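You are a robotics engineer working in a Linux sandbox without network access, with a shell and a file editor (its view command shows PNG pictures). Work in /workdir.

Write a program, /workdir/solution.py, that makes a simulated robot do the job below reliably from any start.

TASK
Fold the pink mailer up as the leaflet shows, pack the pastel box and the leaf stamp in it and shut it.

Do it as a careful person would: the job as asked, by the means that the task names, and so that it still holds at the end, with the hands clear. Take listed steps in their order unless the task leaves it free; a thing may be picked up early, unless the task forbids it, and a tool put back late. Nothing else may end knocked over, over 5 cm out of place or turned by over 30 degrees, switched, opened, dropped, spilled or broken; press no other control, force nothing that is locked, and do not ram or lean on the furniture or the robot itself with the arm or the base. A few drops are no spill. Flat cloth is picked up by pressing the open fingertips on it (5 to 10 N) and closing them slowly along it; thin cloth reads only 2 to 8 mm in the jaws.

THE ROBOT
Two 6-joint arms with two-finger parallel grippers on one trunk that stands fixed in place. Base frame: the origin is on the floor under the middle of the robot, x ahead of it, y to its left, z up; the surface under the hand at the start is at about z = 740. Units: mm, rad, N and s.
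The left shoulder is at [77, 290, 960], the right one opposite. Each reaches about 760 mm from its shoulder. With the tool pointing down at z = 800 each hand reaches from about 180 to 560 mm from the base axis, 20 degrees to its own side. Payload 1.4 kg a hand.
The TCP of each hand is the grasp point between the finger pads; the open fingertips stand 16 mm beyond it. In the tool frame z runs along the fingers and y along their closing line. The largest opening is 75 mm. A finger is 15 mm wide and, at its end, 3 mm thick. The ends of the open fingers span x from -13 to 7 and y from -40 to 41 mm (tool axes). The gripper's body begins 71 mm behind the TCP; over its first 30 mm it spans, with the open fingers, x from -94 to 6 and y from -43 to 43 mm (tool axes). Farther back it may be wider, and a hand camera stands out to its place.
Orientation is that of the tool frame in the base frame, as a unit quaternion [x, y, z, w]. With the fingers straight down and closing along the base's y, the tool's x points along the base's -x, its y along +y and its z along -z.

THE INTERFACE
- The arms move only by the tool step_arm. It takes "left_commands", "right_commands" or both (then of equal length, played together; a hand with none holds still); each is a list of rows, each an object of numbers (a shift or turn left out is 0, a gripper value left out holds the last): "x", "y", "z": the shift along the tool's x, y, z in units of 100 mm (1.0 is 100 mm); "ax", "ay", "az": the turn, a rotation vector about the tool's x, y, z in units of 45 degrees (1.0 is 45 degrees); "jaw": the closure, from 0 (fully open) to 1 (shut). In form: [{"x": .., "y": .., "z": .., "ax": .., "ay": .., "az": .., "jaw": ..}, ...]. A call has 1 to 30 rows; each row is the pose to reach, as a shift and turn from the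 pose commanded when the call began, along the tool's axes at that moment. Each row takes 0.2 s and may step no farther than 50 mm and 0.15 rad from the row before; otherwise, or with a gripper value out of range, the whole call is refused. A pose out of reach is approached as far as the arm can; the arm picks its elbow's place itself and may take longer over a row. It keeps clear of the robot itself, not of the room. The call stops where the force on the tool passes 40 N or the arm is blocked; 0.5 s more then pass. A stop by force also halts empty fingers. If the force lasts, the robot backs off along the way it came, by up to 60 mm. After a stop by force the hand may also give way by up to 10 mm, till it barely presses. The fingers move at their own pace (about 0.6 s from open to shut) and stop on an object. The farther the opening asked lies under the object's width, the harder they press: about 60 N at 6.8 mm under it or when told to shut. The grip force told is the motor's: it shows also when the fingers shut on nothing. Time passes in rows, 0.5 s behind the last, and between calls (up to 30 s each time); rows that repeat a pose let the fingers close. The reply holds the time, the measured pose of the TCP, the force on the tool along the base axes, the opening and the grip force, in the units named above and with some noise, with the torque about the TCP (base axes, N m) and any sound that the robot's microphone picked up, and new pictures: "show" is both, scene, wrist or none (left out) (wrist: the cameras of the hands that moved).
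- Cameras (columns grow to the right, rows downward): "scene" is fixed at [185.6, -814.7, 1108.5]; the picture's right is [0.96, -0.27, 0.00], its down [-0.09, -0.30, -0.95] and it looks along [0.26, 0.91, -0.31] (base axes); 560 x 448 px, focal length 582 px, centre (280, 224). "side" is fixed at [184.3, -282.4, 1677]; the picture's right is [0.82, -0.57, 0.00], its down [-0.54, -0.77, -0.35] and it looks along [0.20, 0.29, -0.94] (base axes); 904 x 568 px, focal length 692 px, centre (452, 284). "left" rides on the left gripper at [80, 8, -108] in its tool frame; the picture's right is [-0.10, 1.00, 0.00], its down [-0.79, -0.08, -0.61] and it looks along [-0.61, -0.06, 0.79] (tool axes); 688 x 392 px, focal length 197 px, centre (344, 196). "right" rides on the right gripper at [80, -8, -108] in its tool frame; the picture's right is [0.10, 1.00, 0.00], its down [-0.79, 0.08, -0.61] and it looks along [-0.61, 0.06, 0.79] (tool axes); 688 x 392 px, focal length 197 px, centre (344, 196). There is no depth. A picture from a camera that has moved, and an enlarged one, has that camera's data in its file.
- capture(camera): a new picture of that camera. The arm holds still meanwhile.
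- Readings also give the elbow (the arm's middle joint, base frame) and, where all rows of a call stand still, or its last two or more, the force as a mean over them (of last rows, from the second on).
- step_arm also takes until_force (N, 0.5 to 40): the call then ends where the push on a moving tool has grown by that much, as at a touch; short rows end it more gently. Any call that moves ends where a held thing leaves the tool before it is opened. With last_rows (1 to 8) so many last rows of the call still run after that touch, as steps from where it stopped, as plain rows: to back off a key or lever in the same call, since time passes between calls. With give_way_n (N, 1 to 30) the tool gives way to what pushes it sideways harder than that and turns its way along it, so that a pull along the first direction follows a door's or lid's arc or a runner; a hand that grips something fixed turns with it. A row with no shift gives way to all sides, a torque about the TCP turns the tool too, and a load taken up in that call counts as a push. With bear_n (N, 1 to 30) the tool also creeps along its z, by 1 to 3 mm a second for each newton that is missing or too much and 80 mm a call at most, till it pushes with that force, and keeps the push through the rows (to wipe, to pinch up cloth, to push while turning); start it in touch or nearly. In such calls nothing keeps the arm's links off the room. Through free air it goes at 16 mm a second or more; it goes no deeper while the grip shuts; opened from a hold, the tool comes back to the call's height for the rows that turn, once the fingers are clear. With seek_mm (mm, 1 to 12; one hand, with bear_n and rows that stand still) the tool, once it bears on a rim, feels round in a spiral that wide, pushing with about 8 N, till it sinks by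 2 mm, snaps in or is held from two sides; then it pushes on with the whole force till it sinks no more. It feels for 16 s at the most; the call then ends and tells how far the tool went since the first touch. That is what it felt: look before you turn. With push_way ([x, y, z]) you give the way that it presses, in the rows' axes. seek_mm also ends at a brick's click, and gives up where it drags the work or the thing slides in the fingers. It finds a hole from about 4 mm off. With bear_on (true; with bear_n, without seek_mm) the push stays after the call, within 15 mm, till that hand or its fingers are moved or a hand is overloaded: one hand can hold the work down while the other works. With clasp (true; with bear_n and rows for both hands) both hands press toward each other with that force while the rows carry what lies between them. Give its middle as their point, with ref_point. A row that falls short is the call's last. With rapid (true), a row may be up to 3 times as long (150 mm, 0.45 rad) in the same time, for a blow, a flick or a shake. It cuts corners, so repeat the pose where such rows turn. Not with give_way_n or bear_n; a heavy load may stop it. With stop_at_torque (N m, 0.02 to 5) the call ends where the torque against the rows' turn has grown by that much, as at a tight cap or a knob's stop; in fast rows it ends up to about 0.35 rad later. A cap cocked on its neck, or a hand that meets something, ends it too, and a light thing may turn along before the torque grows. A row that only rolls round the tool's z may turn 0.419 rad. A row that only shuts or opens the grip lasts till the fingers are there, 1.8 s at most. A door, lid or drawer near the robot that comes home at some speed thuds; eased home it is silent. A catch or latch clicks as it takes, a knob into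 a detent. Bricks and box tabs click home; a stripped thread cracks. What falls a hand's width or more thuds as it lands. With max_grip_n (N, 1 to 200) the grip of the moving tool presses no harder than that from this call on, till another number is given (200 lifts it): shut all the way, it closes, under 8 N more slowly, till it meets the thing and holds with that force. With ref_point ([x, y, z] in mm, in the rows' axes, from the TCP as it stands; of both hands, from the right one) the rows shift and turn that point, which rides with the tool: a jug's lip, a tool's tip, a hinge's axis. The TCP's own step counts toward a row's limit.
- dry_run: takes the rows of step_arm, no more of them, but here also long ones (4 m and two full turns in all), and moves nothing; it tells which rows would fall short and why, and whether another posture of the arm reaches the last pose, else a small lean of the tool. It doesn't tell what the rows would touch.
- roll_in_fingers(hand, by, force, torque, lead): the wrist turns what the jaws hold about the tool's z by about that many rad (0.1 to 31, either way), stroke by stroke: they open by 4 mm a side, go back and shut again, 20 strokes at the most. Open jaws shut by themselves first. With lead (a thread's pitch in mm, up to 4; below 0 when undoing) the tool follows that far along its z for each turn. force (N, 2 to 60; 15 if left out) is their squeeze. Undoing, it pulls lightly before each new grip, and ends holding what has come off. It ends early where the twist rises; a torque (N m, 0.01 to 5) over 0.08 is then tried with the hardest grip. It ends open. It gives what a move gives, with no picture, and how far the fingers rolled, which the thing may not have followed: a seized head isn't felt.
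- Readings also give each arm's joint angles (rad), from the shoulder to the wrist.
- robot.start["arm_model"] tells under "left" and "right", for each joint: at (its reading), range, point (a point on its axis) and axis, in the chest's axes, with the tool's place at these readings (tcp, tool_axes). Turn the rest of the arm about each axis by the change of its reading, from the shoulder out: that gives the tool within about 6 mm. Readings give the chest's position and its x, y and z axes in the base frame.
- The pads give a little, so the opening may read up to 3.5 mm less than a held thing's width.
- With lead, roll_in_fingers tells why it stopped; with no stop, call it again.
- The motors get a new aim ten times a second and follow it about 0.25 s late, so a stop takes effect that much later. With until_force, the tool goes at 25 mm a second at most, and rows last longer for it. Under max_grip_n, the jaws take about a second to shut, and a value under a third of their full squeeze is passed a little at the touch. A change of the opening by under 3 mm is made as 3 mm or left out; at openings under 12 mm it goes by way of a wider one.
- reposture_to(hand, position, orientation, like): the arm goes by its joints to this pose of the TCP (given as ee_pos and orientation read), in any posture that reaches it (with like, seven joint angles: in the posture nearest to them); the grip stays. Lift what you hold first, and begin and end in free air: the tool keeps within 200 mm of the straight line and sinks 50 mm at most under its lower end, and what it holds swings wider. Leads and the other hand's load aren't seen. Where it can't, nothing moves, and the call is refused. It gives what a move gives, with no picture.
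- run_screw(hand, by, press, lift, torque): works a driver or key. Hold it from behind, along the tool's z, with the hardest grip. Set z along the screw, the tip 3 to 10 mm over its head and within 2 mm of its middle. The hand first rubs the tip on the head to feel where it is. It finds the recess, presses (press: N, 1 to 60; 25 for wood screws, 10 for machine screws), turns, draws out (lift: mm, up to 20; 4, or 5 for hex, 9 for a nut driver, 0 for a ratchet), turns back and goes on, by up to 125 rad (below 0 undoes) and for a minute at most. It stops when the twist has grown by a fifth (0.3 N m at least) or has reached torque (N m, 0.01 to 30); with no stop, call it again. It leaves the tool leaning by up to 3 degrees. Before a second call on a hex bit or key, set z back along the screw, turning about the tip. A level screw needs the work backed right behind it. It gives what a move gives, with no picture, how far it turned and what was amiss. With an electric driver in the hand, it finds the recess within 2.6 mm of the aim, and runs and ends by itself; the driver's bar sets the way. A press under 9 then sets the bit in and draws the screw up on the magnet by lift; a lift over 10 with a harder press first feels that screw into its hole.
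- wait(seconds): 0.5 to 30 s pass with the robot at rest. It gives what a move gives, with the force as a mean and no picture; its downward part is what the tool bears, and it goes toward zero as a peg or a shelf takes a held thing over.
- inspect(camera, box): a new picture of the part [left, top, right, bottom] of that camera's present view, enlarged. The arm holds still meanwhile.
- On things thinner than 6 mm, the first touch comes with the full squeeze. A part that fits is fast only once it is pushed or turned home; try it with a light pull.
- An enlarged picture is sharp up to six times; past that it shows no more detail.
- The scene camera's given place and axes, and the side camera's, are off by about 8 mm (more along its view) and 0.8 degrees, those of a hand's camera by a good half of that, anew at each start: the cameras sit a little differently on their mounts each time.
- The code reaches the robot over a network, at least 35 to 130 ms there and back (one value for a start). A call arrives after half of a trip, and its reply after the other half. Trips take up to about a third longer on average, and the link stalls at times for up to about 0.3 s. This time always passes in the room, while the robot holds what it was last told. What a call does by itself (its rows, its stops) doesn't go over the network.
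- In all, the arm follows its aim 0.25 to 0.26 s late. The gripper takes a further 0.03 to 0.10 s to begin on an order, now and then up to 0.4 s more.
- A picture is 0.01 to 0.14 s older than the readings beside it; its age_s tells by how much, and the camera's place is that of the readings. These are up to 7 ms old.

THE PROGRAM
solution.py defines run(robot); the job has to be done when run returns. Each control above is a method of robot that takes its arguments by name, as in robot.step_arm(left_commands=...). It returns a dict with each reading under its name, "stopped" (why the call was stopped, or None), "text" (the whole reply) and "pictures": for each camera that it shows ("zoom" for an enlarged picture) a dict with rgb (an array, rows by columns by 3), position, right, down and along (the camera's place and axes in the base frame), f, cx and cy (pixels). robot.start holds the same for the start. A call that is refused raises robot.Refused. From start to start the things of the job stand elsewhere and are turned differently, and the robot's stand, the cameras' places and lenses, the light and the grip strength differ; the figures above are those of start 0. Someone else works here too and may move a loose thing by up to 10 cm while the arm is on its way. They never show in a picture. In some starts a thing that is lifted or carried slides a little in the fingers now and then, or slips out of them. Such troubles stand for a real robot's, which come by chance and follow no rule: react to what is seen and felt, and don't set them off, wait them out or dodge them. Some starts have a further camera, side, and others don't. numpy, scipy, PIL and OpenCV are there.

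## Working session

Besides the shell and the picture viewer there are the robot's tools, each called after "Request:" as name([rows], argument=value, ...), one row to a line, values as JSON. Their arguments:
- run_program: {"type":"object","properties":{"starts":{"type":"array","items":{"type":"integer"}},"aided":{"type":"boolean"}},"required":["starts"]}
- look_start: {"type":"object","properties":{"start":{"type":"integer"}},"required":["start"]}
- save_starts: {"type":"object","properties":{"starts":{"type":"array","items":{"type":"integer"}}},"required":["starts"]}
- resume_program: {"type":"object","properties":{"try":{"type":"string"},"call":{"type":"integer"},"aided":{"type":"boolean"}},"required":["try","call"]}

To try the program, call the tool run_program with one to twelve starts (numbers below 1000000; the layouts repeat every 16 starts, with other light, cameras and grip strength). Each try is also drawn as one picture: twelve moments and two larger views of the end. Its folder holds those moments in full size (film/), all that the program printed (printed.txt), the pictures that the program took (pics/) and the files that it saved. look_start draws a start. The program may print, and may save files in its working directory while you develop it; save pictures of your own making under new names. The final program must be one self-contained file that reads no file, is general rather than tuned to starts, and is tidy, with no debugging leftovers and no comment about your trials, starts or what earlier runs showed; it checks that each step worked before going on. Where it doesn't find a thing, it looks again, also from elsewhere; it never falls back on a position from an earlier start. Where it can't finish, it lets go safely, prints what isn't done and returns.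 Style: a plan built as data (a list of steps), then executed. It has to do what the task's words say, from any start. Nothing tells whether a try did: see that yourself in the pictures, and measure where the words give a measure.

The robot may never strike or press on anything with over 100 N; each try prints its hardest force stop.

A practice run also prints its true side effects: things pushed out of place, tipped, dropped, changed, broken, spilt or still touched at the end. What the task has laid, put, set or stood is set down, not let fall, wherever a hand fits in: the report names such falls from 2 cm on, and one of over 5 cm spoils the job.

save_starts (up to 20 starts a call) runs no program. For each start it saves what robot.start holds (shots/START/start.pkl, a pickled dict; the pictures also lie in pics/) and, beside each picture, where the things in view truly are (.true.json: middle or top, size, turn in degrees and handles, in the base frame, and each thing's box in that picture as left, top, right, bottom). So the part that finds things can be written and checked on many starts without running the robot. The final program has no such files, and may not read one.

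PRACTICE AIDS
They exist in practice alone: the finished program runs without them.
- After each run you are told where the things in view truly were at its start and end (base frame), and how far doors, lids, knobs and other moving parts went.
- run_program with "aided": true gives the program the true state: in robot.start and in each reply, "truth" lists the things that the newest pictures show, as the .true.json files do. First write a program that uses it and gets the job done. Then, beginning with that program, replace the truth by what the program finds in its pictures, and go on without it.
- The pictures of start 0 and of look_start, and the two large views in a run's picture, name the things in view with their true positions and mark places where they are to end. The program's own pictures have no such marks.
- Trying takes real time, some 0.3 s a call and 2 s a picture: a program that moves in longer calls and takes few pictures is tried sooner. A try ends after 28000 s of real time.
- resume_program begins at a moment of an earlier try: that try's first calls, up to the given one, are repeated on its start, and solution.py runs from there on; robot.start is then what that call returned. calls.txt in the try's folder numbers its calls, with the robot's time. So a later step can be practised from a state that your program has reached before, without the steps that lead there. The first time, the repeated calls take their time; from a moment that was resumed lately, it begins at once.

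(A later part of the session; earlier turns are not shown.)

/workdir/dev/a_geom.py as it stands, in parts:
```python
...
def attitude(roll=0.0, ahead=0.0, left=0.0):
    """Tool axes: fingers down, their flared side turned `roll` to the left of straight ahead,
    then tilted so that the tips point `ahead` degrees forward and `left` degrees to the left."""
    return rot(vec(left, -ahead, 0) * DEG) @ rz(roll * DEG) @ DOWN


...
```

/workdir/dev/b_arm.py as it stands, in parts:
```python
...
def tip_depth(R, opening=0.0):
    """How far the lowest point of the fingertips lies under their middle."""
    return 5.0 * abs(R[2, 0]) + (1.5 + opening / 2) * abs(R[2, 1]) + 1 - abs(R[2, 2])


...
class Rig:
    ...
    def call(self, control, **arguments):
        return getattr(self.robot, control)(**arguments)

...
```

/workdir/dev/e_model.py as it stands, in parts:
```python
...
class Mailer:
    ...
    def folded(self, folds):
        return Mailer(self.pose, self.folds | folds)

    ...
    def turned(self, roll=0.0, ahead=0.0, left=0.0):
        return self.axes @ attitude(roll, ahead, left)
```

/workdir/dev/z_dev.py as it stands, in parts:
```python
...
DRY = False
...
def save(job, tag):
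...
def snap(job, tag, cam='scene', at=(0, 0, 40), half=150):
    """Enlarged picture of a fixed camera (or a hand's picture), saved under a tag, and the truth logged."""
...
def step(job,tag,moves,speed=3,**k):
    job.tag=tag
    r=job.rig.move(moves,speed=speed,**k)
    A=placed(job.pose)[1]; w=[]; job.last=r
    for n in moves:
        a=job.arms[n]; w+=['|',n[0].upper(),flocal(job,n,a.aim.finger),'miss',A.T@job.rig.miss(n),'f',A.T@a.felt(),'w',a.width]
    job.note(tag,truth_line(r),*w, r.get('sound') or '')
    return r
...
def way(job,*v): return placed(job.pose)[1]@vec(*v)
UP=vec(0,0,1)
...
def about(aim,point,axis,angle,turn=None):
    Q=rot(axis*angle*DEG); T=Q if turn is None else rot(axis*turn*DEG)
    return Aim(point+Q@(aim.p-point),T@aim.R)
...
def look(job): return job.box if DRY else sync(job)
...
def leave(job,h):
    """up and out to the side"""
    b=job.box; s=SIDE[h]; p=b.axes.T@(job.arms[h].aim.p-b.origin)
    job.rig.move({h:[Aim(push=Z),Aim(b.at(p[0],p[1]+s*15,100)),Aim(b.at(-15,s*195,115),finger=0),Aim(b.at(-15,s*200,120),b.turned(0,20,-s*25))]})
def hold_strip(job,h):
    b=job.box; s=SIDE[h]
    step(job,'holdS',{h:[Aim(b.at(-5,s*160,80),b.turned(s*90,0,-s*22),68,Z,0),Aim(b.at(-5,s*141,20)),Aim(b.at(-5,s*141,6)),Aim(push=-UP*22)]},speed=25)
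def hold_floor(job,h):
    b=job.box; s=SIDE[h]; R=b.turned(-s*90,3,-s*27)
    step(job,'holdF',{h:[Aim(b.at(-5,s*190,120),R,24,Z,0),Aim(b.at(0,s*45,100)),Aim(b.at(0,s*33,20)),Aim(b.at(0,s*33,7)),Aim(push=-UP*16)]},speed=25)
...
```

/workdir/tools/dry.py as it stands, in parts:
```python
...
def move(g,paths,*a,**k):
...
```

```bash
cd /workdir && for i in 13 17 18 19 23 24 26 27 35; do echo "=== $i"; cat ex/$i.py; done; cat build.py lg tools/dry.py tools/show.py
```

```text
=== 13
def experiment(job):
    g=job.rig
    lever(job,'right',(25,-156.1),(0,-1),59.6,0,(15,25,35,45),grip=8,press=20,tag='ri ')
    job.rest('right')
    lever(job,'left',(25,156.1),(0,1),59.6,0,(45,),grip=5,press=15,tag='li ',speed=6)
    job.rest('left')
    lever(job,'right',(-51.6,-40),(-1,0),61,90,(30,),grip=9,press=22,tag='F ',speed=6)
    job.rest('right')
    snap(job,'end',half=250)
    save(job,'up')
=== 17
def experiment(job):
    g=job.rig; at=job.at; T=job.turned; W=lambda *v: way(job,*v); h='right'; v=-40; arm=job.arms[h]
    job.pose=job.pose+vec(-2,1,0)
    g.move({'left':[Aim(push=np.zeros(3)),Aim(at(20,80,80)),job.rest_pose('left')]})
    pin=at(-45,v,3)
    g.move({h:[Aim(at(-45,v,70),T(90,0,0),75,finger=-1),Aim(pin+UP*6)]})
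    for k in range(5):
        step(job,'down',{h:[Aim(pin,T(90,3,0)),Aim(push=-UP*10)]},speed=6)
        step(job,'shut',{h:Aim(gap=69,shut=True)},hold=6,max_grip_n=7); job.note(flocal(job,h,-1))
        step(job,'lean',{h:[Aim(push=-UP*16),Aim(pin,T(90,-20,0),arm.width)]},speed=6,max_grip_n=12); job.note(flocal(job,h,-1))
        if arm.width>10: step(job,'lean',{h:Aim(pin,T(90,-42,0),arm.width)},speed=6); job.note(flocal(job,h,-1))
        else: step(job,'lean',{h:Aim(pin,T(90,-35,0),arm.width)},speed=6,max_grip_n=40); job.note(flocal(job,h,-1))
        w=arm.width
        step(job,'open',{h:[Aim(gap=75,shut=False),Aim(push=np.zeros(3)),Aim(pin+UP*4+W(3,0,0),T(90,0,0),75)]},speed=8,max_grip_n=200)
        save(job,f'c{k}')
        if w<10: break
    r=g.call('wait',seconds=10); job.note('wait',truth_line(r))
    save(job,'up')
=== 18
def experiment(job):
    g=job.rig; at=job.at; T=job.turned; W=lambda *v: way(job,*v); h='right'; v=-65; arm=job.arms[h]
    job.pose=job.pose+vec(-1,1,0.5)
    step(job,'up',{h:[Aim(at(-45,v,80)),Aim(at(-100,v,80),T(90,0,10),0,finger=0),Aim(at(-100,v,40))]},speed=20)
    g.move({'left':[Aim(at(80,60,60),T(-90,10,-30),66),Aim(at(80,60,10))]})
    step(job,'hold',{'left':[Aim(at(80,60,5),T(-90,0,-30)),Aim(push=W(0,0,-20))]},speed=6)
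    save(job,'hold')
    def face(a,r=40,k=1):
        c,s=math.cos(a*DEG),math.sin(a*DEG)
        return Aim(at(-51.6-r*c-4*s,v,1.5+r*s-4*c),push=W(s,0,c)*k*np.clip((a-60)/60,0,1)*4)
    for a in (75,90,105,120,135,150,165,178):
        step(job,f'a{a}',{h:[face(a)]},speed=4)
    step(job,'back',{h:[face(150,k=.6),face(120,k=.3),face(90,k=0),face(60,k=0)]},speed=8)
    snap(job,'end')
    save(job,'up')
=== 19
def experiment(job):
    g=job.rig; at=job.at; T=job.turned; W=lambda *v: way(job,*v); h='right'; v=-65; arm=job.arms[h]
    def face(a,r=40,k=1):
        c,s=math.cos(a*DEG),math.sin(a*DEG)
        return Aim(at(-51.6-r*c-4*s,v,1.5+r*s-4*c),push=W(s,0,c)*k*np.clip((a-60)/60,0,1)*4)
    for t in (0,0,0,10,30,60,120):
        step(job,f'fold',{h:[face(a) for a in (75,90,105,120,135,143)]},speed=8)
        for k in range(-(-t//30)): r=g.call('wait',seconds=min(t,30))
        step(job,f'back {t}',{h:[face(120,k=.3),face(90,k=0),face(60,k=0)]},speed=12)
    r=g.call('wait',seconds=30); job.note('wait',truth_line(r))
    save(job,'up')
=== 23
def about(aim,point,axis,angle,turn=None):
    Q=rot(axis*angle*DEG); T=Q if turn is None else rot(axis*turn*DEG)
    return Aim(point+Q@(aim.p-point),T@aim.R)
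def experiment(job):
    g=job.rig; Z=np.zeros(3); b=sync(job); V=b.way(0,1,0)
    R=b.turned(-90,0,-35); foot=b.at(-51.6,50,3+tip_depth(R)+1)
    g.move({'left':[Aim(foot+vec(0,0,100)+b.way(-10,0,0),R,36,finger=0),Aim(foot+b.way(0,0,6))]})
    step(job,'shut',{'left':[Aim(foot),Aim(gap=3,shut=True)]},hold=5,max_grip_n=40)
    step(job,'pin',{'right':[Aim(b.at(78,-55,80),b.turned(90,0,32),30),Aim(b.at(78,-55,9)),Aim(b.at(78,-55,6),push=-UP*15)]},speed=25)
    hinge=b.at(51.6,0,1.5); a0=Aim(foot,R)
    for a in (15,30,45,60):
        step(job,f'lift{a}',{'left':about(a0,hinge,V,a,a*0.35)},speed=8)
    snap(job,'lift',half=220)
    g.call('wait',seconds=8)
    step(job,'ease',{'left':[about(a0,hinge,V,a,a*0.35) for a in (45,33)]},speed=10)
    step(job,'off',{'right':[Aim(push=Z),Aim(b.at(70,-100,100)),Aim(b.at(50,-220,130))]},speed=30)
    step(job,'lower',{'left':[about(a0,hinge,V,a,a*0.35) for a in (20,10,0)]},speed=10)
    save(job,'low')
    ax=b.at(-51.6,0,1.5)
    for a in (0,20,35,46,50):
        w=about(a0,ax,V,a); w.push=-UP*8
        step(job,f'over{a}',{'left':w},speed=6)
    snap(job,'over',half=220)
    g.call('wait',seconds=8)
    step(job,'back',{'left':about(a0,ax,V,-5)},speed=8)
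    step(job,'open',{'left':Aim(gap=30,shut=False)},hold=2,max_grip_n=200)
    save(job,'fb')
=== 24
def experiment(job):
    g=job.rig; b=sync(job)
    R=b.turned(0,15,66)
    step(job,'rod',{'right':[Aim(b.at(110,-190,110),R,0),Aim(b.at(138,-165,25)),Aim(b.at(138,-100,16))]},speed=25)
    snap(job,'rod',half=220)
    step(job,'up',{'left':[Aim(push=Z),Aim(b.at(-55,70,110))]},speed=25); b=sync(job)
    step(job,'hold',{'left':[Aim(b.at(5,20,110),b.turned(-90,12,-30),44),Aim(b.at(5,20,30)),Aim(b.at(5,20,8)),Aim(push=-UP*20)]},speed=15); b=sync(job)
    def rod(a,r=95,v=-85):
        off=np.interp(a,[25,60,90],[20,14,7])
        return Aim(b.folded({'back':a}).at(51.6+r,v,-off,'back'),b.turned(0,np.interp(a,[30,90],[15,0]),np.interp(a,[30,90],[66,52])))
    for a in (30,45,60,75,90,105,115):
        job.box=b.folded({'back':a})
        step(job,f'a{a}',{'right':rod(a)},speed=8)
        if a==60: snap(job,'a60',half=220)
    snap(job,'up',half=220)
    save(job,'b105')
    g.call('wait',seconds=8)
    step(job,'ret',{'right':[rod(a) for a in (90,75,60,45)]},speed=12)
    save(job,'b60')
=== 26
def experiment(job):
    g=job.rig; b=sync(job)
    step(job,'hold',{'left':[Aim(push=Z),Aim(b.at(-5,50,90)),Aim(b.at(-10,170,110),b.turned(-20,10,-25)),Aim(b.at(-5,143,70),b.turned(90,0,-22),68),Aim(b.at(-5,143,12)),Aim(b.at(-5,143,6)),Aim(push=-UP*22)]},speed=25); b=sync(job)
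    def rod(a):
        I=lambda *x: np.interp(a,[50,70,90,110,135],x)
        m=b.folded({'back':a})
        return Aim(m.at(51.6+I(105,115,130,130,120),I(-70,-55,-10,20,20),-I(10,7,5,4,4),'back'),b.turned(0,I(8,0,0,5,10),I(66,60,42,25,15)),push=m.way(0,0,1,'back')*I(1,2,2,2,2))
    for a in (50,70,90,105,120,141):
        job.box=b.folded({'back':min(a,135)})
        step(job,f'a{a}',{'right':rod(a)},speed=10)
    g.call('wait',seconds=10)
    job.box=b.folded({'back':81})
    step(job,'ret',{'right':[Aim(rod(a).p,rod(a).R,push=Z) for a in (120,105,90,75,68)]+[Aim(b.at(110,-200,130))]},speed=14)
    save(job,'b80')
    if not DRY: b=sync(job)
    else: b=job.box
    def hold(h):
        s=SIDE[h]; R=b.turned(-s*90,0,-s*35)
        step(job,'hold',{h:[Aim(b.at(0,s*120,130),R,60,Z,0),Aim(b.at(0,s*45,90)),Aim(b.at(0,s*45,15)),Aim(b.at(0,s*45,7)),Aim(push=-UP*18)]},speed=25)
    g.move({'left':[Aim(push=Z),Aim(b.at(-10,190,110)),Aim(b.at(-10,180,130),b.turned(0,20,-30))]})
    hold('left')
    def ears(h):
        s=SIDE[h]
        for wall,k in (('back',1),('front',-1)):
            name=f'{h} {wall} ear'
            def at(e,f=1.3,up=0):
                m=job.box.folded({name:e}); I=lambda *x: np.interp(e,[0,45,90,150],x)
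                R=b.turned(s*85,0,-s*20) if k<0 else b.turned(s*85,I(0,5,20,25),-s*I(32,32,28,22))
                return Aim(m.at(k*(51.6+16),s*(85+38),-I(3,4,6,5),name)+UP*up,R,0,m.way(0,0,1,name)*f)
            a=at(-20,0)
            step(job,name,{h:[Aim(a.p+b.way(0,s*50,70),a.R,0),a]},speed=30)
            for e in (45,90,125,155):
                job.box=job.box.folded({name:e})
                step(job,f'e{e}',{h:[at(e-22),at(e)]},speed=8)
            g.call('wait',seconds=3)
            job.box=job.box.folded({name:85})
            a=at(75,0)
            step(job,'ret',{h:[at(120,0),at(95,0),a,Aim(a.p+b.way(0,s*70,60))]},speed=14)
    ears('right'); snap(job,'ears',half=200)
    save(job,'re')
=== 27
def experiment(job):
    g=job.rig; b=look(job)
    leave(job,'left'); hold_strip(job,'right'); b=look(job)
    ears(job,'left'); b=look(job)
    nudge(job,'left'); look(job)
    leave(job,'right'); hold_floor(job,'right'); look(job); save(job,'ears')
    g.move({'left':Aim(b.at(-15,200,120),b.turned(0,20,-25))})
    pinch_strip(job,'left')
    b=look(job); save(job,'pinched')
=== 35
def experiment(job):
    g=job.rig; b=look(job); h='right'
    job.box=b=b.folded({'left outer wall':90,'left wall top':78,'left inner wall':101})
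    leave(job,h)
    hold_floor(job,'left')
    g.move({h:Aim(b.at(-15,-220,120),b.turned(0,10,25))})
    lift_strip(job,h); job.box=job.box.folded({h+' outer wall':14}); look(job)
    roll_strip(job,h)
    leave(job,h); leave(job,'left')
    snap(job,'both',half=170); look(job)
    save(job,'walls')
#!/usr/bin/env python3
"""build.py experiment.py [state.pkl]"""
import sys,glob,base64,zlib
src=''.join(open(f).read() for f in sorted(glob.glob('dev/[a-y]_*.py')))
blob=repr(base64.b64encode(zlib.compress(open(sys.argv[2],'rb').read())).decode()) if len(sys.argv)>2 else 'None'
open('solution.py','w').write(src+open('dev/z_dev.py').read()+open(sys.argv[1]).read()+f'\nRESUME={blob}\n')
compile(open('solution.py').read(),'s','exec')
#!/bin/bash
# log of the newest run
d=$(ls -d runs/* | sort | tail -1); cut -c1-${1:-240} $d/log.txt | sed -E 's/ [a-zA-Z]+=-?[01]\.[0-9]//g; s/\[ +/[/g; s/  +/ /g; s/,74[0-3] / /; s/ t0 / /' ; echo $d
"""Runs solution.py (with RESUME state) on a kinematic mock; prints clearances per tagged step. args: -v"""
import os,sys,numpy as np
sys.path.append('/workdir/tools'); from shape import *
from scipy.spatial import cKDTree
os.makedirs('/tmp/dry',exist_ok=True); src=open('/workdir/solution.py').read(); os.chdir('/tmp/dry')
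import types; M=types.ModuleType('sol'); sys.modules['sol']=M; exec(src,M.__dict__)
class Mock:
    start=None
    def __init__(s): s.job=None
    def reply(s,**k):
        r=dict(stopped=None,text='',truth=[])
        for n,a in s.job.arms.items():
            r[n+'_joint angles']=np.insert(a.wanted+a.way*M.PLAY,2,0); r[n+'_gripper_width']=a.aim.gap; r[n+'_ft_force']=-a.aim.push; r[n+'_gripper_force']=0
        r.update(k); return r
    def step_arm(s,**k): return s.reply()
    reposture_to=wait=dry_run=step_arm
    def pic(s,c):
        a=s.job.arms.get(c)
        if a: p,R=M.forward(a.side,a.wanted); p,R=p+R@M.LENS[c][0],R@M.LENS[c][1]
        else: p,R=s.job.scene.p,s.job.scene.R
        return dict(rgb=np.zeros((392,688,3),np.uint8),position=p,right=R[:,0],down=R[:,1],along=R[:,2],f=197,cx=344,cy=196)
    def capture(s,camera): return s.reply(pictures={camera:s.pic(camera)})
    def inspect(s,camera,box): return s.reply(pictures={'zoom':s.pic(camera)})
m=Mock(); job=M.load(m,M.RESUME); m.job=job; M.DRY=True
REC={n:[] for n in M.SIDE}; cmd=M.Arm.command; mv=M.Rig.move; V='-v' in sys.argv; LAST={}
def command(a,aim):
    r=cmd(a,aim); REC[a.name].append((aim,a.wanted)); return r
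M.Arm.command=command
def geo(n,aim,q):
    H=hand_points(aim.gap); return H,aim.middle()+H@aim.R.T,*arm_balls(M,M.SIDE[n],q)
def move(g,paths,*a,**k):
    for n in REC: REC[n].clear()
    r=mv(g,paths,*a,**k); N=max(map(len,REC.values())); hh=bm=tb=999; room=(9,)
    for i in sorted(set(range(0,N,2))|{N-1}):
        G={}
        for n in REC:
            aim,q=REC[n][i] if REC[n] else (g.arms[n].aim,g.arms[n].wanted); G[n]=H,P,C,R=geo(n,aim,q)
            if REC[n]:
                bm=min(bm,beam(P).min(),(beam(C)-R)[:3].min()); tb=min(tb,P[H[:,2]<-25,2].min()-740,(C[:,2]-R).min()-740)
                mg=np.minimum(q-M.JOINT_LOW,M.JOINT_HIGH-q); mg[2]=min(mg[2],q[2]-.4); room=min(room,(round(mg.min(),2),n[0]+str(mg.argmin()+1)))
        (_,P,C,R),(_,P2,C2,R2)=G.values(); t,t2=cKDTree(P),cKDTree(P2)
        hh=min(hh,t.query(P2)[0].min(),(t.query(C2)[0]-R2).min(),(t2.query(C)[0]-R).min(),(np.linalg.norm(C[:,None]-C2,axis=-1)-R[:,None]-R2).min())
    near=''
    if hasattr(job,'box'):
        for n in REC:
            H,P,C,R=G[n]; far=H[:,2]<-20; pg=panel_gap(M,job.box,P[far]); items=' '.join(f"{n[0]}:{p.replace('right ','r').replace('left ','l')}={d:.0f}@d{-H[far][k][2]:.0f}" for p,(d,k) in pg.items() if d<4 and (-H[far][k][2]>30 or n not in paths))
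            if n in paths or items!=LAST.get(n): near+=items+' '
            LAST[n]=items
        near=near.strip()
    if V or hh<30 or bm<15 or tb<10 or room[0]<0.05 or near:
        print(f"{g.n} {getattr(job,'tag','')}: room {float(room[0])} {room[1]} hands {hh:.0f} beam {bm:.0f} table {tb:.0f} {near}")
    return r
M.Rig.move=move
try: M.experiment(job); print('dry ok',job.rig.n)
except Exception:
    import traceback; print(traceback.format_exc()[-500:]); print(getattr(job,'tag','')); sys.exit(1)
import sys,glob,os
sys.path.append('tools'); from mont import mont
# show.py [cols] [width] [pattern] [rundir]
cols=int(sys.argv[1]) if len(sys.argv)>1 else 4; w=int(sys.argv[2]) if len(sys.argv)>2 else 400
pat=sys.argv[3] if len(sys.argv)>3 else 's*.jpg'
d=sys.argv[4] if len(sys.argv)>4 else max(glob.glob('runs/*'),key=lambda x:int(os.path.basename(x).split('_')[0]))
F=sorted(f for p in pat.split(',') for f in glob.glob(d+'/'+p))
mont(F,'v/a.png',cols,w,[os.path.basename(f) for f in F]); print(d,len(F))
```

```bash
cd /workdir && cat dev/c_pic.py dev/d_flat.py; cat tools/lib.py
```

```text
# ----------------------------------------------------------------------------------------------
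# Pictures
# ----------------------------------------------------------------------------------------------
PINK, GREEN = vec(0.35, 0.0), vec(-0.13, -0.21)     # log(R/G), log(B/G) in neutral light


def sample(image, xy):
    return cv2.remap(image, xy[..., 0].astype(np.float32), xy[..., 1].astype(np.float32),
                     cv2.INTER_LINEAR, borderMode=cv2.BORDER_CONSTANT, borderValue=0)


def chroma(rgb):
    logs = np.log(rgb + 4)
    return logs[..., [0, 2]] - logs[..., 1:2]


def colour_cast(rgb):
    """The shift of chroma that best explains a picture as pink card on the green top."""
    smooth = cv2.GaussianBlur(rgb.astype(np.float32), (0, 0), 1.2)
    ab = chroma(smooth)[(smooth.max(-1) > 50) & (smooth.max(-1) < 245)]
    counts = np.histogram2d(ab[:, 0], ab[:, 1], 200, [[-1, 1], [-1, 1]])[0].astype(np.float32)
    counts = cv2.GaussianBlur(counts, (0, 0), 1.5)
    shifts = np.stack(np.meshgrid(np.arange(-0.2, 0.3, 0.005), np.arange(-0.2, 0.2, 0.005)), -1)
    score = np.prod([sample(counts, (shifts + c)[..., ::-1] * 100 + 99.5) + 1
                     for c in (PINK, GREEN)], axis=0)
    return shifts.reshape(-1, 2)[score.argmax()]


class Picture:
    """A picture with its camera's pose, and masks of what is pink card and green top."""

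    def __init__(self, data, cast, camera):
        self.camera, self.rgb = camera, data["rgb"]
        self.p = np.array(data["position"], float)
        U, _, V = np.linalg.svd(np.array([data["right"], data["down"], data["along"]], float).T)
        self.R, self.f, self.c = U @ V, data["f"], vec(data["cx"], data["cy"]) - 0.5
        self.smooth = cv2.GaussianBlur(self.rgb.astype(np.float32), (0, 0), 0.7)
        self.smooth *= np.exp(-vec(cast[0], 0, cast[1])).astype(np.float32)
        self.ab, self.light = chroma(self.smooth), self.smooth.max(-1)
        a, b = self.ab[..., 0], self.ab[..., 1]
        self.pink = (a > 0.2) & (a < 0.8) & (np.abs(b) < 0.14) & (self.light > 35)
        self.green = (a < -0.02) & (a > -0.3) & (b < -0.09) & (b > -0.35) & (self.light > 20)

    def project(self, X, p=None, R=None):
        Y = (X - (self.p if p is None else p)) @ (self.R if R is None else R)
        return self.c + self.f * Y[..., :2] / np.maximum(Y[..., 2:], 1)

    def on_plane(self, xy, z):
        rays = np.concatenate([(xy - self.c) / self.f, np.ones(xy.shape[:-1] + (1,))], -1) @ self.R.T
        return self.p + rays * ((z - self.p[2]) / rays[..., 2:])

    def from_above(self, image, corner, size, step, z):
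        """`image` laid on the plane at height z: rows go along x and columns along y."""
        x, y = np.meshgrid(corner[0] + step * np.arange(size[0]),
                           corner[1] + step * np.arange(size[1]), indexing="ij")
        X = np.stack([x, y, np.full_like(x, z, float)], -1)
        xy = np.where(((X - self.p) @ self.R[:, 2] > 5)[..., None], self.project(X), -9)
        return sample(image.astype(np.float32), np.clip(xy, -9, 3000))

    def rims(self, xy, normal, reach):
        """Along each normal, the offset (px) of the nearest step from pink out to green."""
        t = np.arange(-reach - 3, reach + 3.01, 0.5)
        line = np.clip(xy[:, None] + normal[:, None] * t[None, :, None], -9, 3000)
        pink, green = (sample(m.astype(np.float32), line) > 0.5 for m in (self.pink, self.green))
        red = sample(self.smooth[..., 0] - 1.05 * self.smooth[..., 1], line)
        slope, t = red[:, 5:-7] - red[:, 7:-5], t[6:-6]
        score = slope * (pink[:, :-12] & green[:, 12:]) * (1 - 0.5 * np.abs(t) / (reach + 1))
        return peak(score, slope, t)


def peak(score, curve, t):
    """Per row: where (in t) the score is highest, refined on the curve, and whether it is > 0."""
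    i, k = np.arange(len(score)), score.argmax(1)
    before, after = curve[i, np.maximum(k - 1, 0)], curve[i, np.minimum(k + 1, len(t) - 1)]
    bend = np.minimum(before - 2 * curve[i, k] + after, -1e-6)
    return t[k] + (t[1] - t[0]) * np.clip(0.5 * (before - after) / bend, -1, 1), score[i, k] > 0


def along_edges(outline, step=4.0, spare=1.5):
    """Points along a closed outline, with the direction of their edge."""
    points, ways = [], []
    for a, b in zip(outline, np.roll(outline, -1, 0)):
        length = np.linalg.norm(b - a)
        if length > 2 * spare + 1:
            n = max(1, int(length / step))
            for t in (np.arange(n) + 0.5) / n:
                points.append(a + (b - a) * (spare + t * (length - 2 * spare)) / length)
                ways.append((b - a) / length)
    return np.array(points), np.array(ways)


# ----------------------------------------------------------------------------------------------
# The flat blank: finding it, and calibrating the cameras and the arms on its outline
# ----------------------------------------------------------------------------------------------
# The mailer's frame: origin on the table under the middle of its floor, u to the lid, v to the left.
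CARD = 3.0
HALF_OUTLINE = [
    (-101.7, 0), (-103.2, 5.5), (-107.2, 9.5), (-112.5, 11), (-112.5, 85.6), (-110.7, 85.6),
    (-109, 108), (-95, 133), (-58, 133), (-54.8, 130), (-54.8, 92), (-53, 92), (-53, 150.3),
    (-49, 150.3), (-46, 215.7), (-9.5, 215.7), (-8, 218.5), (8, 218.5), (9.5, 215.7), (46, 215.7),
    (49, 150.3), (53, 150.3), (53, 92), (54.8, 92), (54.8, 130), (58, 133), (95, 133), (109, 108),
    (110.7, 85.6), (112.7, 85.6), (112.7, 78), (115, 78), (116.5, 88), (122, 100), (131, 110),
    (143, 120), (157.5, 129.5), (188, 129.5), (206, 78), (212.7, 78), (212.7, 73), (245, 73),
    (253.5, 71.3), (260.7, 66.5), (265.5, 59.4), (267.2, 51)]
OUTLINE = np.array(HALF_OUTLINE + [(u, -v) for u, v in HALF_OUTLINE[:0:-1]])
RIM, RIM_WAY = along_edges(OUTLINE)
MAP_CORNER, MAP_STEP, MAP_SIZE = (-100, -700), 4.0, (300, 350)


def find_blank(pictures, near=None):
    """Rough pose (x, y, turn) of the flat blank, and the share of it that was seen to fit."""
    votes = sum(p.from_above(p.pink * 1.0 - p.green, MAP_CORNER, MAP_SIZE, MAP_STEP, TABLE + CARD)
                for p in pictures).clip(-1, 1)
    best = (-1, None)
    for turn in np.arange(-90, 91, 3) if near is None else near[2] + np.arange(-12, 13, 2):
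        shape = np.zeros((151, 151), np.float32)
        corners = OUTLINE @ rz(turn * DEG)[:2, :2].T / MAP_STEP + 75
        cv2.fillPoly(shape, [np.int32(np.round(corners[:, ::-1]))], 1)
        ring = cv2.dilate(shape, np.ones((11, 11))) - shape
        score = cv2.filter2D(votes, -1, shape - ring, borderType=cv2.BORDER_CONSTANT)
        score /= shape.sum() + ring.sum()
        i, j = np.unravel_index(score.argmax(), score.shape)
        if score[i, j] > best[0]:
            best = score[i, j], vec(MAP_CORNER[0] + i * MAP_STEP, MAP_CORNER[1] + j * MAP_STEP, turn)
    return best[1], best[0]


def fit_camera(picture, pose, reaches=(25, 15, 8, 5, 3, 3)):
    """The camera pose that lays the outline of the flat blank (at `pose`) on the picture.
    Returns place, axes, the weight matrix of the fit and the number of points that agree."""
    turn = rz(pose[2] * DEG)
    X = np.c_[RIM, np.zeros(len(RIM))] @ turn.T + vec(pose[0], pose[1], 0)
    way = np.c_[RIM_WAY, np.zeros(len(RIM))] @ turn.T
    out = np.cross([0, 0, 1], way)
    p, R = picture.p, picture.R
    for reach in reaches:
        X[:, 2] = TABLE + np.where(((p - X) * out).sum(1) > 0, 0.3, CARD - 0.3)
        xy = picture.project(X, p, R)
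        normal = unit(picture.project(X + way, p, R) - xy) @ [[0, -1], [1, 0]]
        normal *= np.sign(((picture.project(X + out, p, R) - xy) * normal).sum(1))[:, None]
        offset, seen = picture.rims(xy, normal, reach)
        seen &= (X - p) @ R[:, 2] > 20
        if seen.sum() < 30:
            return p, R, np.zeros((6, 6)), 0
        found = (xy + normal * offset[:, None])[seen]

        def gaps(d):
            return ((picture.project(X[seen], p + d[:3], rot(d[3:] * DEG) @ R) - found)
                    * normal[seen]).sum(1)

        for _ in range(4):
            r = gaps(np.zeros(6))
            J = np.array([gaps(0.01 * e) - r for e in np.eye(6)]).T / 0.01
            weight = 1 / (1 + (r / max(0.5, reach / 4)) ** 2)
            H = J.T @ (J * weight[:, None])
            d = -np.linalg.solve(H + 0.01 * np.eye(6), J.T @ (weight * r))
            p, R = p + d[:3], rot(d[3:] * DEG) @ R
    return p, R, H, int((np.abs(r) < 1).sum())


def placed(pose):
    """Origin and axes of the mailer's frame at a pose (x, y, turn)."""
    return vec(pose[0], pose[1], TABLE), rz(pose[2] * DEG)


def camera_on_blank(picture, near):
    """The camera's place and axes in the frame of the flat blank, or None."""
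    pose, share = find_blank([picture], near)
    if share < 0.2:
        return None
    p, R, weights, agree = fit_camera(picture, pose)
    if agree < 90 or np.linalg.eigvalsh(weights)[0] < (0.1 if picture.camera in SIDE else 0):
        return None
    origin, axes = placed(pose)
    return axes.T @ (p - origin), axes.T @ R


def fingertip_ray(picture, name):
    """The direction (camera axes) of the shut fingers' tip, from an enlarged picture of it over
    the card; None if it isn't clear."""
    axes = LENS[name][1]
    red = cv2.GaussianBlur(picture.smooth[..., 0] - picture.smooth[..., 1], (0, 0), 1.2)
    card, finger = cv2.dilate(red, np.ones((17, 17))), cv2.erode(red, np.ones((17, 17)))
    dark = (red < 15) | ((finger < 15) & (red < (card + finger) / 2))
    dark = cv2.morphologyEx((dark & ~picture.green).astype(np.uint8), cv2.MORPH_OPEN, np.ones((7, 7)))
    count, labels, stats, _ = cv2.connectedComponentsWithStats(dark)
    if count < 2:
        return None
    y, x = np.nonzero(labels == 1 + stats[1:, cv2.CC_STAT_AREA].argmax())
    rays = np.c_[(np.c_[x, y] - picture.c) / picture.f, np.ones(len(x))] @ axes.T
    outward, across = (rays[:, :2] / rays[:, 2:]).T
    cap = across[outward > outward.max() - 0.012]
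    if not 0.02 < np.ptp(cap) < 0.06:
        return None
    return unit(axes.T @ vec(outward.max(), cap.mean(), 1))


def fit_arms(arms, pose, views, rays, touches):
    """Both arms' errors and the blank's pose, from views (hand, joints, way, camera place, axes),
    fingertip rays by hand, and touches on the card (hand, joints, way).
    Returns the pose and each view's misfit at the fingertips (mm)."""
    def errors(x, name):
        return x[3:].reshape(2, -1)[0 if name == "left" else 1]

    def view_gaps(x):
        origin, axes = placed(x[:3])
        rows = []
        for name, q, way, p, R in views:
            place, lens = LENS[name]
            p0, R0 = arms[name].lens_at(q, way, errors(x, name))
            at_tip = origin + axes @ p - p0 + (axes @ R - R0) @ lens.T @ (TCP_TO_TIP - place)
            rows.append(np.r_[at_tip / 0.5, rotvec(axes @ R @ R0.T) / (0.12 * DEG)])
        return np.array(rows)

    def gaps(x):
        rows = [view_gaps(x).ravel(), x[3:] / np.tile(Arm.SPREAD, 2)]
        for name, ray in rays.items():
            e, (place, lens) = errors(x, name), LENS[name]
            rows.append(np.cross(rot(e[14:17] * DEG) @ lens @ ray, TIP_CORNER - place - e[11:14]) / 0.2)
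        for name, q, way in touches:
            p, R = arms[name].tip_at(q, way, errors(x, name))
            rows.append([(p[2] - tip_depth(R) - TABLE - CARD) / 0.15])
        return np.concatenate(rows)

    x = least_squares(gaps, np.r_[pose, arms["left"].errors, arms["right"].errors], max_nfev=8).x
    x = least_squares(gaps, x, loss="soft_l1", f_scale=2.0, max_nfev=15).x
    for name, arm in arms.items():
        arm.errors = errors(x, name)
    return x[:3], 0.5 * np.linalg.norm(view_gaps(x)[:, :3], axis=1)


import glob
exec(''.join(open(f).read() for f in sorted(glob.glob('/workdir/dev/[a-y]_*.py'))))
np.set_printoptions(precision=2, suppress=True, linewidth=200)
```

View /workdir/start0/pics/000_scene.png

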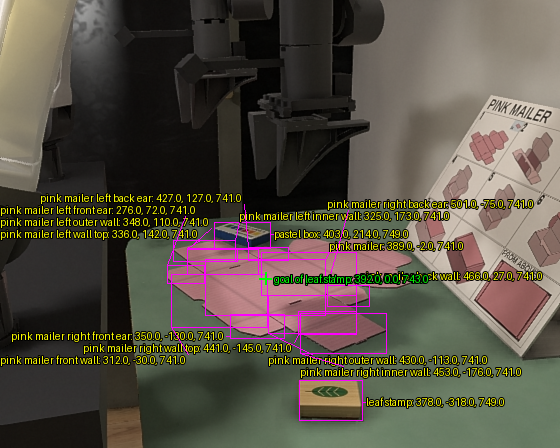

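```bash
cd /workdir && cat > ex/36.py <<'E'
def experiment(job):
    g=job.rig; b=look(job); h='left'; s=1
    leave(job,h)
    hold_floor(job,'right'); b=look(job)
    def at(a,f=0,off=4):
        m=b.folded({'front':a}); return Aim(m.at(-(51.6+45),s*65,-off,'front'),b.turned(s*70,8,-s*25),0,m.way(0,0,1,'front')*f)
    a=at(50)
    step(job,'nudgeF',{h:[Aim(a.p+b.way(0,s*90,40),a.R),Aim(a.p+b.way(0,s*40,0)),a,at(75,1),at(93,6)]},speed=20,hold=10)
    step(job,'ret',{h:[a,Aim(a.p+b.way(0,s*130,50))]},speed=20)
    def bk(a,f=0,off=6):
        m=b.folded({'back':a}); return Aim(m.at(51.6+48,s*65,-off,'back'),b.turned(0,-3,-s*50),0,m.way(0,0,1,'back')*f)
    a=bk(50)
    step(job,'nudgeB',{h:[Aim(b.at(20,s*200,100),a.R),Aim(a.p+b.way(0,s*110,0)),a,bk(70,1),bk(92,6)]},speed=20,hold=10)
    step(job,'ret',{h:[a,Aim(a.p+b.way(0,s*110,0)),Aim(b.at(20,s*200,100))]},speed=20)
    top=b.at(-10,s*82,66.5); R=b.turned(0,8,-s*45)
    step(job,'over',{h:[Aim(top+UP*30,R),Aim(top+UP*6)]},speed=20)
    save(job,'over')
    for f in (6,14,22,30):
        step(job,f'press{f}',{h:[Aim(top,push=-UP*f)]},hold=2)
    step(job,'off',{h:[Aim(push=Z),Aim(top+b.way(0,s*20,25))]},speed=10,hold=2)
    snap(job,'end',half=120)
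E
./build.py ex/36.py runs/052_start3/st_lwall_240.pkl && python3 tools/dry.py
```

```text
248 nudgeB: room 0.59 l4 hands 74 beam 114 table 44 l:lwing=-1@d87
250 over: room 0.68 l5 hands 60 beam 118 table 85 l:lwing=1@d66
251 press6: room 0.86 l5 hands 69 beam 118 table 79 l:lwing=-1@d66
252 press14: room 0.86 l5 hands 70 beam 118 table 79 l:lwing=-1@d66
253 press22: room 0.86 l5 hands 70 beam 118 table 79 l:lwing=-1@d66
254 press30: room 0.86 l5 hands 70 beam 118 table 79 l:lwing=-1@d66
dry ok 256
```

```bash
cd /workdir && sed -i 's/top=b.at(-10,s\*82,66.5); R=b.turned(0,8,-s\*45)/top=b.at(-20,s*82,66.5); R=b.turned(0,18,-s*45)/' ex/36.py && ./build.py ex/36.py runs/052_start3/st_lwall_240.pkl && python3 tools/dry.py
```

```text
248 nudgeB: room 0.59 l4 hands 74 beam 114 table 44 l:lwing=-1@d87
dry ok 256
```

Request:
resume_program(try="052_start3", call=240, aided=true)

```text
start 3: the program ran to its end; ended at 847 s after 17 calls; force stops 0; side effects: swap box is still touched; swap box flap is still touched; picture: runs/054_start3/film.png
truly, at the start (base frame, mm): pink mailer middle [375.0, -65.0, 741.0], turned -95.0 degrees; pastel box middle [371.0, 290.0, 749.0], turned -29.0 degrees; pink mailer inside top [379.0, -66.0, 743.0], turned -95.0 degrees; leaf stamp middle [412.0, -328.0, 749.0], turned -77.0 degrees; pink mailer right wall top middle [363.0, -218.0, 741.0], turned to -0.0 degrees (shut 90.0, open 0.0); pink mailer right outer wall middle [365.0, -184.0, 741.0], turned to -0.0 degrees (shut 90.0, open 0.0); pink mailer right inner wall middle [360.0, -251.0, 741.0], turned to -0.0 degrees (shut 90.0, open 0.0); pink mailer right front ear middle [286.0, -166.0, 741.0], turned to -0.0 degrees (shut 90.0, open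 0.0); pink mailer left front ear middle [303.0, 48.0, 741.0], turned to -0.0 degrees (shut 90.0, open 0.0); pink mailer left inner wall middle [389.0, 120.0, 741.0], turned to -0.0 degrees (shut 90.0, open 0.0); pink mailer left wall top middle [387.0, 87.0, 741.0], turned to -0.0 degrees (shut 90.0, open 0.0); pink mailer left outer wall middle [384.0, 53.0, 741.0], turned to -0.0 degrees (shut 90.0, open 0.0); pink mailer right back ear middle [447.0, -179.0, 741.0], turned to 0.0 degrees (shut 90.0, open 0.0); pink mailer front wall middle [293.0, -59.0, 741.0], turned to 0.0 degrees (shut 90.0, open 0.0); pink mailer left back ear middle [463.0, 35.0, 741.0], turned to 0.0 degrees (shut 90.0, open 0.0); pink mailer back wall middle [457.0, -72.0, 741.0], turned to -0.0 degrees (shut 90.0, open 0.0)
truly, at the end (base frame, mm): pink mailer middle [400.0, -32.0, 741.0], turned -96.0 degrees; pastel box middle [371.0, 290.0, 749.0], turned -29.0 degrees; pink mailer inside top [404.0, -33.0, 743.0], turned -96.0 degrees; leaf stamp middle [412.0, -328.0, 749.0], turned -77.0 degrees; pink mailer right front ear middle [361.0, -114.0, 771.0], turned to 89.1 degrees (shut 90.0, open 0.0); pink mailer right back ear middle [422.0, -121.0, 772.0], turned to 87.5 degrees (shut 90.0, open 0.0); pink mailer left wall top middle [409.0, 52.0, 803.0], turned to 88.4 degrees (shut 90.0, open 0.0); pink mailer front wall middle [348.0, -27.0, 772.0], turned to 88.4 degrees (shut 90.0, open 0.0); pink mailer back wall middle [454.0, -38.0, 772.0], turned to 84.9 degrees (shut 90.0, open 0.0); pink mailer left front ear middle [379.0, 55.0, 771.0], turned to 89.4 degrees (shut 90.0, open 0.0); pink mailer right outer wall middle [387.0, -151.0, 742.0], turned to 0.8 degrees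 (shut 90.0, open 0.0); pink mailer left outer wall middle [409.0, 56.0, 772.0], turned to 89.5 degrees (shut 90.0, open 0.0); pink mailer left inner wall middle [408.0, 49.0, 773.0], turned to 90.9 degrees (shut 90.0, open 0.0); pink mailer left back ear middle [440.0, 49.0, 772.0], turned to 89.4 degrees (shut 90.0, open 0.0); pink mailer left lid wing middle [476.0, 59.0, 851.0], turned to -0.3 degrees (shut 90.0, open 0.0); pink mailer right wall top middle [384.0, -184.0, 742.0], turned to 0.8 degrees (shut 90.0, open 0.0)
truly, parts that move: pink mailer right wall top turns from 90 (shut) to 0 (open) degrees: -0 at the start, -0 to 0.9 on the way, 0.8 at the end; pink mailer right outer wall turns from 90 (shut) to 0 (open) degrees: -0 at the start, -0 to 2.1 on the way, 0.8 at the end; pink mailer right inner wall turns from 90 (shut) to 0 (open) degrees: -0 at the start, -0 to -0 on the way, -0 at the end; pink mailer right front ear turns from 90 (shut) to 0 (open) degrees: -0 at the start, -0 to 89.2 on the way, 89.1 at the end; pink mailer left front ear turns from 90 (shut) to 0 (open) degrees: -0 at the start, -0 to 89.6 on the way, 89.4 at the end; pink mailer left inner wall turns from 90 (shut) to 0 (open) degrees: -0 at the start, -0 to 103.5 on the way, 90.9 at the end; pink mailer left wall top turns from 90 (shut) to 0 (open) degrees: -0 at the start, -0 to 88.4 on the way, 88.4 at the end; pink mailer left outer wall turns from 90 (shut) to 0 (open) degrees: -0 at the start, -0 to 90 on the way, 89.5 at the end
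```

```bash
cd /workdir && ./lg
```

```text
[244] holdF M396,-26 -1 B=82.1 F=82.3 lbe=89.4 lfe=89.4 li=101.2 lo=89.6 rbe=87.5 rfe=89.2 rw=26.3 | R [-2.1 -35.2 4.9] miss [-2.1 -2.2 -2.1] f [-0.1 0.1 -14.9] w 25.0 
[246] nudgeF M406,-29 -8 B=81.9 F=89.4 lbe=89.6 lfe=89.5 li=103.2 lo=89.7 lt=76.0 rbe=87.5 rfe=89.2 | L [-41.5 67.8 48.4] miss [13.3 2.8 1.7] f [4.7 -1.8 -1.6] w 0.0 
[247] ret M406,-29 -8 B=81.9 F=89.2 lbe=89.6 lfe=89.5 li=103.3 lo=89.7 rbe=87.5 rfe=89.2 rw=26.3 | L [-84. 195.2 84.3] miss [0.7 0.2 1.9] f [0.2 -0.6 -0.8] w 0.0 
[249] nudgeB M396,-30,744 -3 t2 B=81.6 F=88.6 lbe=89.6 lfe=89.5 li=103.5 lo=89.7 lt=75.6 lw=6.4 rbe=87.5 rfe=89.2 ro=2.1 | L [60.6 81.6 37.7] miss [3.1 16.6 -12. ] f [-6.9 -5.1 -2.2] w 0.0 
[250] ret M400,-32 -6 B=81.6 F=88.5 lbe=89.6 lfe=89.5 li=103.5 lo=89.7 rbe=87.5 rfe=89.2 rw=26.3 | L [19.9 198.7 100.2] miss [-0.1 -1.3 0.2] f [-0. 0.5 0.2] w 0.0 
[251] over M400,-32 -6 B=81.6 F=88.4 lbe=89.6 lfe=89.5 li=103.5 lo=89.7 lt=75.6 rbe=87.5 rfe=89.2 | L [-22.2 81.1 70.7] miss [-2.2 -0.9 -1.8] f [-0.1 1.3 1.5] w 0.0 
[252] press6 M400,-32 -6 B=81.7 F=82.3 lbe=90.5 lfe=89.5 li=102.6 lo=90.0 lt=76.6 rbe=87.5 rfe=89.2 | L [-23. 82.3 67. ] miss [-3. 0.3 0.5] f [0.2 0.3 -5.2] w 0.0 
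[253] press14 M400,-32 -6 B=81.9 F=82.3 lbe=90.6 lfe=89.5 li=100.4 lo=90.0 lt=78.8 rbe=87.5 rfe=89.2 | L [-23.9 83.2 64.8] miss [-3.9 1.2 -1.7] f [0.2 0.4 -12.8] w 0.0 
[254] TEXT heard: click
[254] press22 M400,-32 -6 B=82.3 F=88.3 lbe=90.4 lfe=89.6 li=97.3 lo=89.9 lt=82.0 rbe=87.5 rfe=89.2 | L [-29.5 84.6 58.4] miss [-9.5 2.6 -8.1] f [0.3 1. -19.7] w 0.0 
[255] press30 M400,-32 -6 B=82.9 F=88.4 lbe=89.7 lfe=89.6 li=91.6 lo=89.7 lt=87.7 rbe=87.5 rfe=89.1 | L [-30.1 85.7 55.8] miss [-10.1 3.7 -10.7] f [0.3 1.2 -27.1] w 0.0 
[256] off M400,-32 -6 B=84.9 F=88.4 lbe=89.4 lfe=89.4 li=90.9 lo=89.5 lt=88.4 rbe=87.5 rfe=89.1 | L [-19.7 100.8 92.8] miss [0.3 -1.2 1.3] f [0.2 0.5 0.9] w 0.0 
[257] end M400,-32 -6 B=84.9 F=88.4 lbe=89.4 lfe=89.4 li=90.9 lo=89.5 lt=88.4 rbe=87.5 rfe=89.1 | L [-19.7 100.8 92.8] R [-2.4 -39.3 4.6]
runs/054_start3
```

```bash
cd /workdir && cat >> dev/z_dev.py <<'E'

def back_up(job):
    g=job.rig; b=look(job); V=b.way(0,1,0)
    R=b.turned(-90,0,-35); foot=b.at(-51.6,50,3+tip_depth(R)+1)
    g.move({'left':[Aim(foot+vec(0,0,100)+b.way(-10,0,0),R,36,finger=0),Aim(foot+b.way(0,0,6))]})
    step(job,'shut',{'left':[Aim(foot),Aim(gap=3,shut=True)]},hold=5,max_grip_n=40)
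    step(job,'pin',{'right':[Aim(b.at(78,-55,80),b.turned(90,0,32),30),Aim(b.at(78,-55,9)),Aim(b.at(78,-55,6),push=-UP*15)]},speed=25)
    hinge=b.at(51.6,0,1.5); a0=Aim(foot,R)
    step(job,'lift',{'left':[about(a0,hinge,V,a,a*0.35) for a in (15,30,45,60)]},speed=8)
    g.call('wait',seconds=8)
    step(job,'ease',{'left':[about(a0,hinge,V,a,a*0.35) for a in (45,33)]},speed=10)
    step(job,'off',{'right':[Aim(push=Z),Aim(b.at(70,-100,100)),Aim(b.at(50,-220,130))]},speed=30)
    step(job,'lower',{'left':[about(a0,hinge,V,a,a*0.35) for a in (20,10,0)]+[Aim(push=-UP*6)]},speed=10)
    b=look(job)
    if DRY: job.box=b=b.folded({'back':23})
    def at(a,f=1,out=0):
        I=lambda *x: np.interp(a,[23,50,75,90,120,145],x); m=b.folded({'back':a})
        R=b.axes@rz(-I(45,32,5,-3,0,0)*DEG)@attitude(0,0,I(66,64,58,55,45,30))
        return Aim(m.at(51.6+I(56,52,50,48,46,44),-I(66,66,64,60,50,40),-I(9,8,7,6,5,3),'back')-R[:,2]*vec(1,1,0)*out,R,0,m.way(0,0,1,'back')*f*I(0,3.5,3.5,3.5,4,4))
    a=at(23,0,110)
    step(job,'rod',{'right':[Aim(a.p+UP*60,a.R,0),a,at(23,0)]},speed=20)
    step(job,'up',{'left':[Aim(gap=30,shut=False),Aim(push=Z),Aim(b.at(-55,70,110))]},speed=25,max_grip_n=200); b=look(job)
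    step(job,'hold',{'left':[Aim(b.at(0,10,110),b.turned(-90,12,-30),50),Aim(b.at(0,10,30)),Aim(b.at(0,10,8)),Aim(push=-UP*22)]},speed=15); b=look(job)
    for x in (35,50,65,80,100):
        job.box=b.folded({'back':x})
        step(job,f'a{x}',{'right':at(x)},speed=6)
        if x==50: snap(job,'a50',half=200)
    job.box=b.folded({'back':70})
    step(job,'ret',{'right':[at(85,.5),at(70,0.2)]},speed=8)
    g.move({'left':[Aim(push=Z),Aim(b.at(-10,50,95)),Aim(b.at(-15,170,110),b.turned(-20,10,-25))]})
    hold_strip(job,'left'); b=look(job)
    save(job,'b70')
    for x in (90,110,130):
        job.box=b.folded({'back':x})
        step(job,f'a{x}',{'right':at(x)},speed=8)
    job.box=b.folded({'back':145})
    step(job,'over',{'right':Aim(at(145).p,at(145).R,push=b.way(-6,0,-17))},speed=4,hold=2)
    snap(job,'over',half=200)
    g.call('wait',seconds=8)
    job.box=b.folded({'back':85})
    step(job,'ret',{'right':[at(135,1),at(120,.6),at(100,.2),at(85,0),at(72,0),at(72,0,120)]},speed=14)
    b=look(job)
    def face(a,f=1):
        I=lambda *x: np.interp(a,[40,90,120,145],x); m=b.folded({'front':a})
        return Aim(m.at(-51.6-44,-50,-I(6,3,3,3),'front'),b.turned(90,0,15),0,m.way(0,0,1,'front')*f*I(0,3,4,4))
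    a=face(40,0)
    step(job,'F',{'right':[Aim(b.at(0,-200,130)),Aim(a.p+b.way(0,-30,80),a.R),a]},speed=25)
    step(job,'F130',{'right':[face(x) for x in (60,75,90,110,130)]},speed=8)
    job.box=b.folded({'front':145})
    step(job,'over',{'right':Aim(face(145).p,push=b.way(6,0,-17))},speed=4,hold=2)
    g.call('wait',seconds=8)
    job.box=b.folded({'front':85})
    step(job,'ret',{'right':[face(135),face(120,.6),face(100,.2),face(85,0),face(65,0),Aim(face(65).p+UP*50),Aim(b.at(-60,-150,110))]},speed=14)
    look(job); save(job,'fb')
E
cat > ex/37.py <<'E'
def experiment(job):
    back_up(job)
E
./build.py ex/37.py runs/034_start3/st_std_123.pkl && python3 tools/dry.py
```

```text
126 pin: room 0.33 r4 hands 62 beam 168 table 26 l:front=0@d21
133 rod: room 0.24 r4 hands 94 beam 80 table 10 l:front=0@d21 r:front=3@d137 r:rfront ear=1@d137 r:rback ear=-1@d36
134 up: room 0.91 l3 hands 95 beam 138 table 26 r:front=3@d137 r:back=-1@d24 r:rfront ear=1@d137 r:rback ear=-1@d36 r:rwing=0@d21
135 hold: room 1.02 l3 hands 42 beam 145 table 21 l:front=-1@d72
137 a50: room 0.62 r4 hands 59 beam 167 table 26 r:rwing=-1@d36
139 a65: room 0.61 r5 hands 74 beam 173 table 38 r:rback ear=-1@d36 r:rwing=-1@d87
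140 a80: room 0.57 r5 hands 70 beam 185 table 51 r:rwing=-1@d60
141 a100: room 0.59 r5 hands 57 beam 186 table 57 l:front=-1@d72 l:lid=3@d78
142 ret: room 0.57 r5 hands 61 beam 187 table 52 l:front=-1@d72 r:rback ear=-1@d42 r:rwing=-1@d48
143 ret: room 0.98 l4 hands 76 beam 113 table 21 r:back=1@d21 r:lid=3@d21 r:rback ear=-1@d42 r:rwing=-1@d48
dry ok 157
```

```bash
cd /workdir && cat tools/shape.py
```

```text
import numpy as np
Dd=[0,9,21,30,39,48,56,62,78]; XM=[-5,-13,-23,-32,-41,-54,-72,-94,-94]
def hand_points(gap):
    P=[]
    for d in list(range(0,30,3))+list(range(30,88,6)):
        xm=np.interp(d,Dd,XM); t=np.interp(d,[0,15,30,45,60,78],[2.5,5,9.5,16,21,24])
        for x in np.linspace(xm,6,max(3,int((6-xm)/7))):
            tt=t*np.interp(x,[-94,-10],[0.55,1])
            for s in (-1,1): P+=[(x,s*gap/2,-d),(x,s*(gap/2+tt),-d)]
    for d in (87,102):
        P+=[(x,y,-d) for x in np.linspace(-94,6,11) for y in np.linspace(-43,43,9)]
    P+=[(x,y,-122) for x in (-92,-75) for y in (-30,0,30)]
    P+=[(-44+29*np.cos(a),29*np.sin(a),-d) for a in np.arange(12)*np.pi/6 for d in range(110,200,15)]
    P+=[(x,0,-138) for x in range(-10,80,8)]+[(86+x,y,-137+z) for x,z in ((14,0),(-14,0),(0,14),(0,-14)) for y in (-18,0,18)]
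    return np.array(P,float)
def arm_balls(M,side,q):
    """centres and radii"""
    T=M.rz(-side*q[0]); b=np.array([60,300*side,960.]); s=np.array([20,0,0.]); e=s+M.ry(q[1])@[0,0,264]; w=e+M.ry(q[1]+q[2])@[-60,0,245]
    c=w+M.ry(q[1]+q[2]+q[3])@[0,0,73.5]; e2=e+M.ry(q[1]+q[2])@[-60,0,40]
    C=[c,(c+w)/2,w]+[e2+(w-e2)*t for t in (0.2,.4,.6,.8)]
    return b+np.array(C)@T.T, np.array([45,45,42,35,35,35,35.])
def beam(P):
    d=np.c_[np.maximum(P[:,0]-150,0),np.maximum(np.maximum(P[:,2]-895,840-P[:,2]),0)]
    return np.hypot(*d.T)
def panel_gap(M,m,P,skip=()):
    """least distance from points to each panel"""
    import cv2
    out={}
    for n,(par,h,o,poly) in M.PANELS.items():
        if n in skip: continue
        t,A=m.frame(n); Q=(P-t)@A; poly=np.array(poly); a=poly; b=np.roll(poly,-1,0); ab=b-a
        w=Q[:,None,:2]-a; tt=np.clip((w*ab).sum(-1)/((ab*ab).sum(-1)+1e-9),0,1); d=np.linalg.norm(w-tt[...,None]*ab,axis=-1).min(1)
        ins=(((a[:,1]>Q[:,None,1])!=(b[:,1]>Q[:,None,1]))&(Q[:,None,0]<a[:,0]+ab[:,0]*(Q[:,None,1]-a[:,1])/(ab[:,1]+1e-12))).sum(1)%2==1
        d[ins]=0; D=np.hypot(d,np.abs(Q[:,2]-1.5))-1.5; k=D.argmin(); out[n]=(D[k],k)
    return out
```

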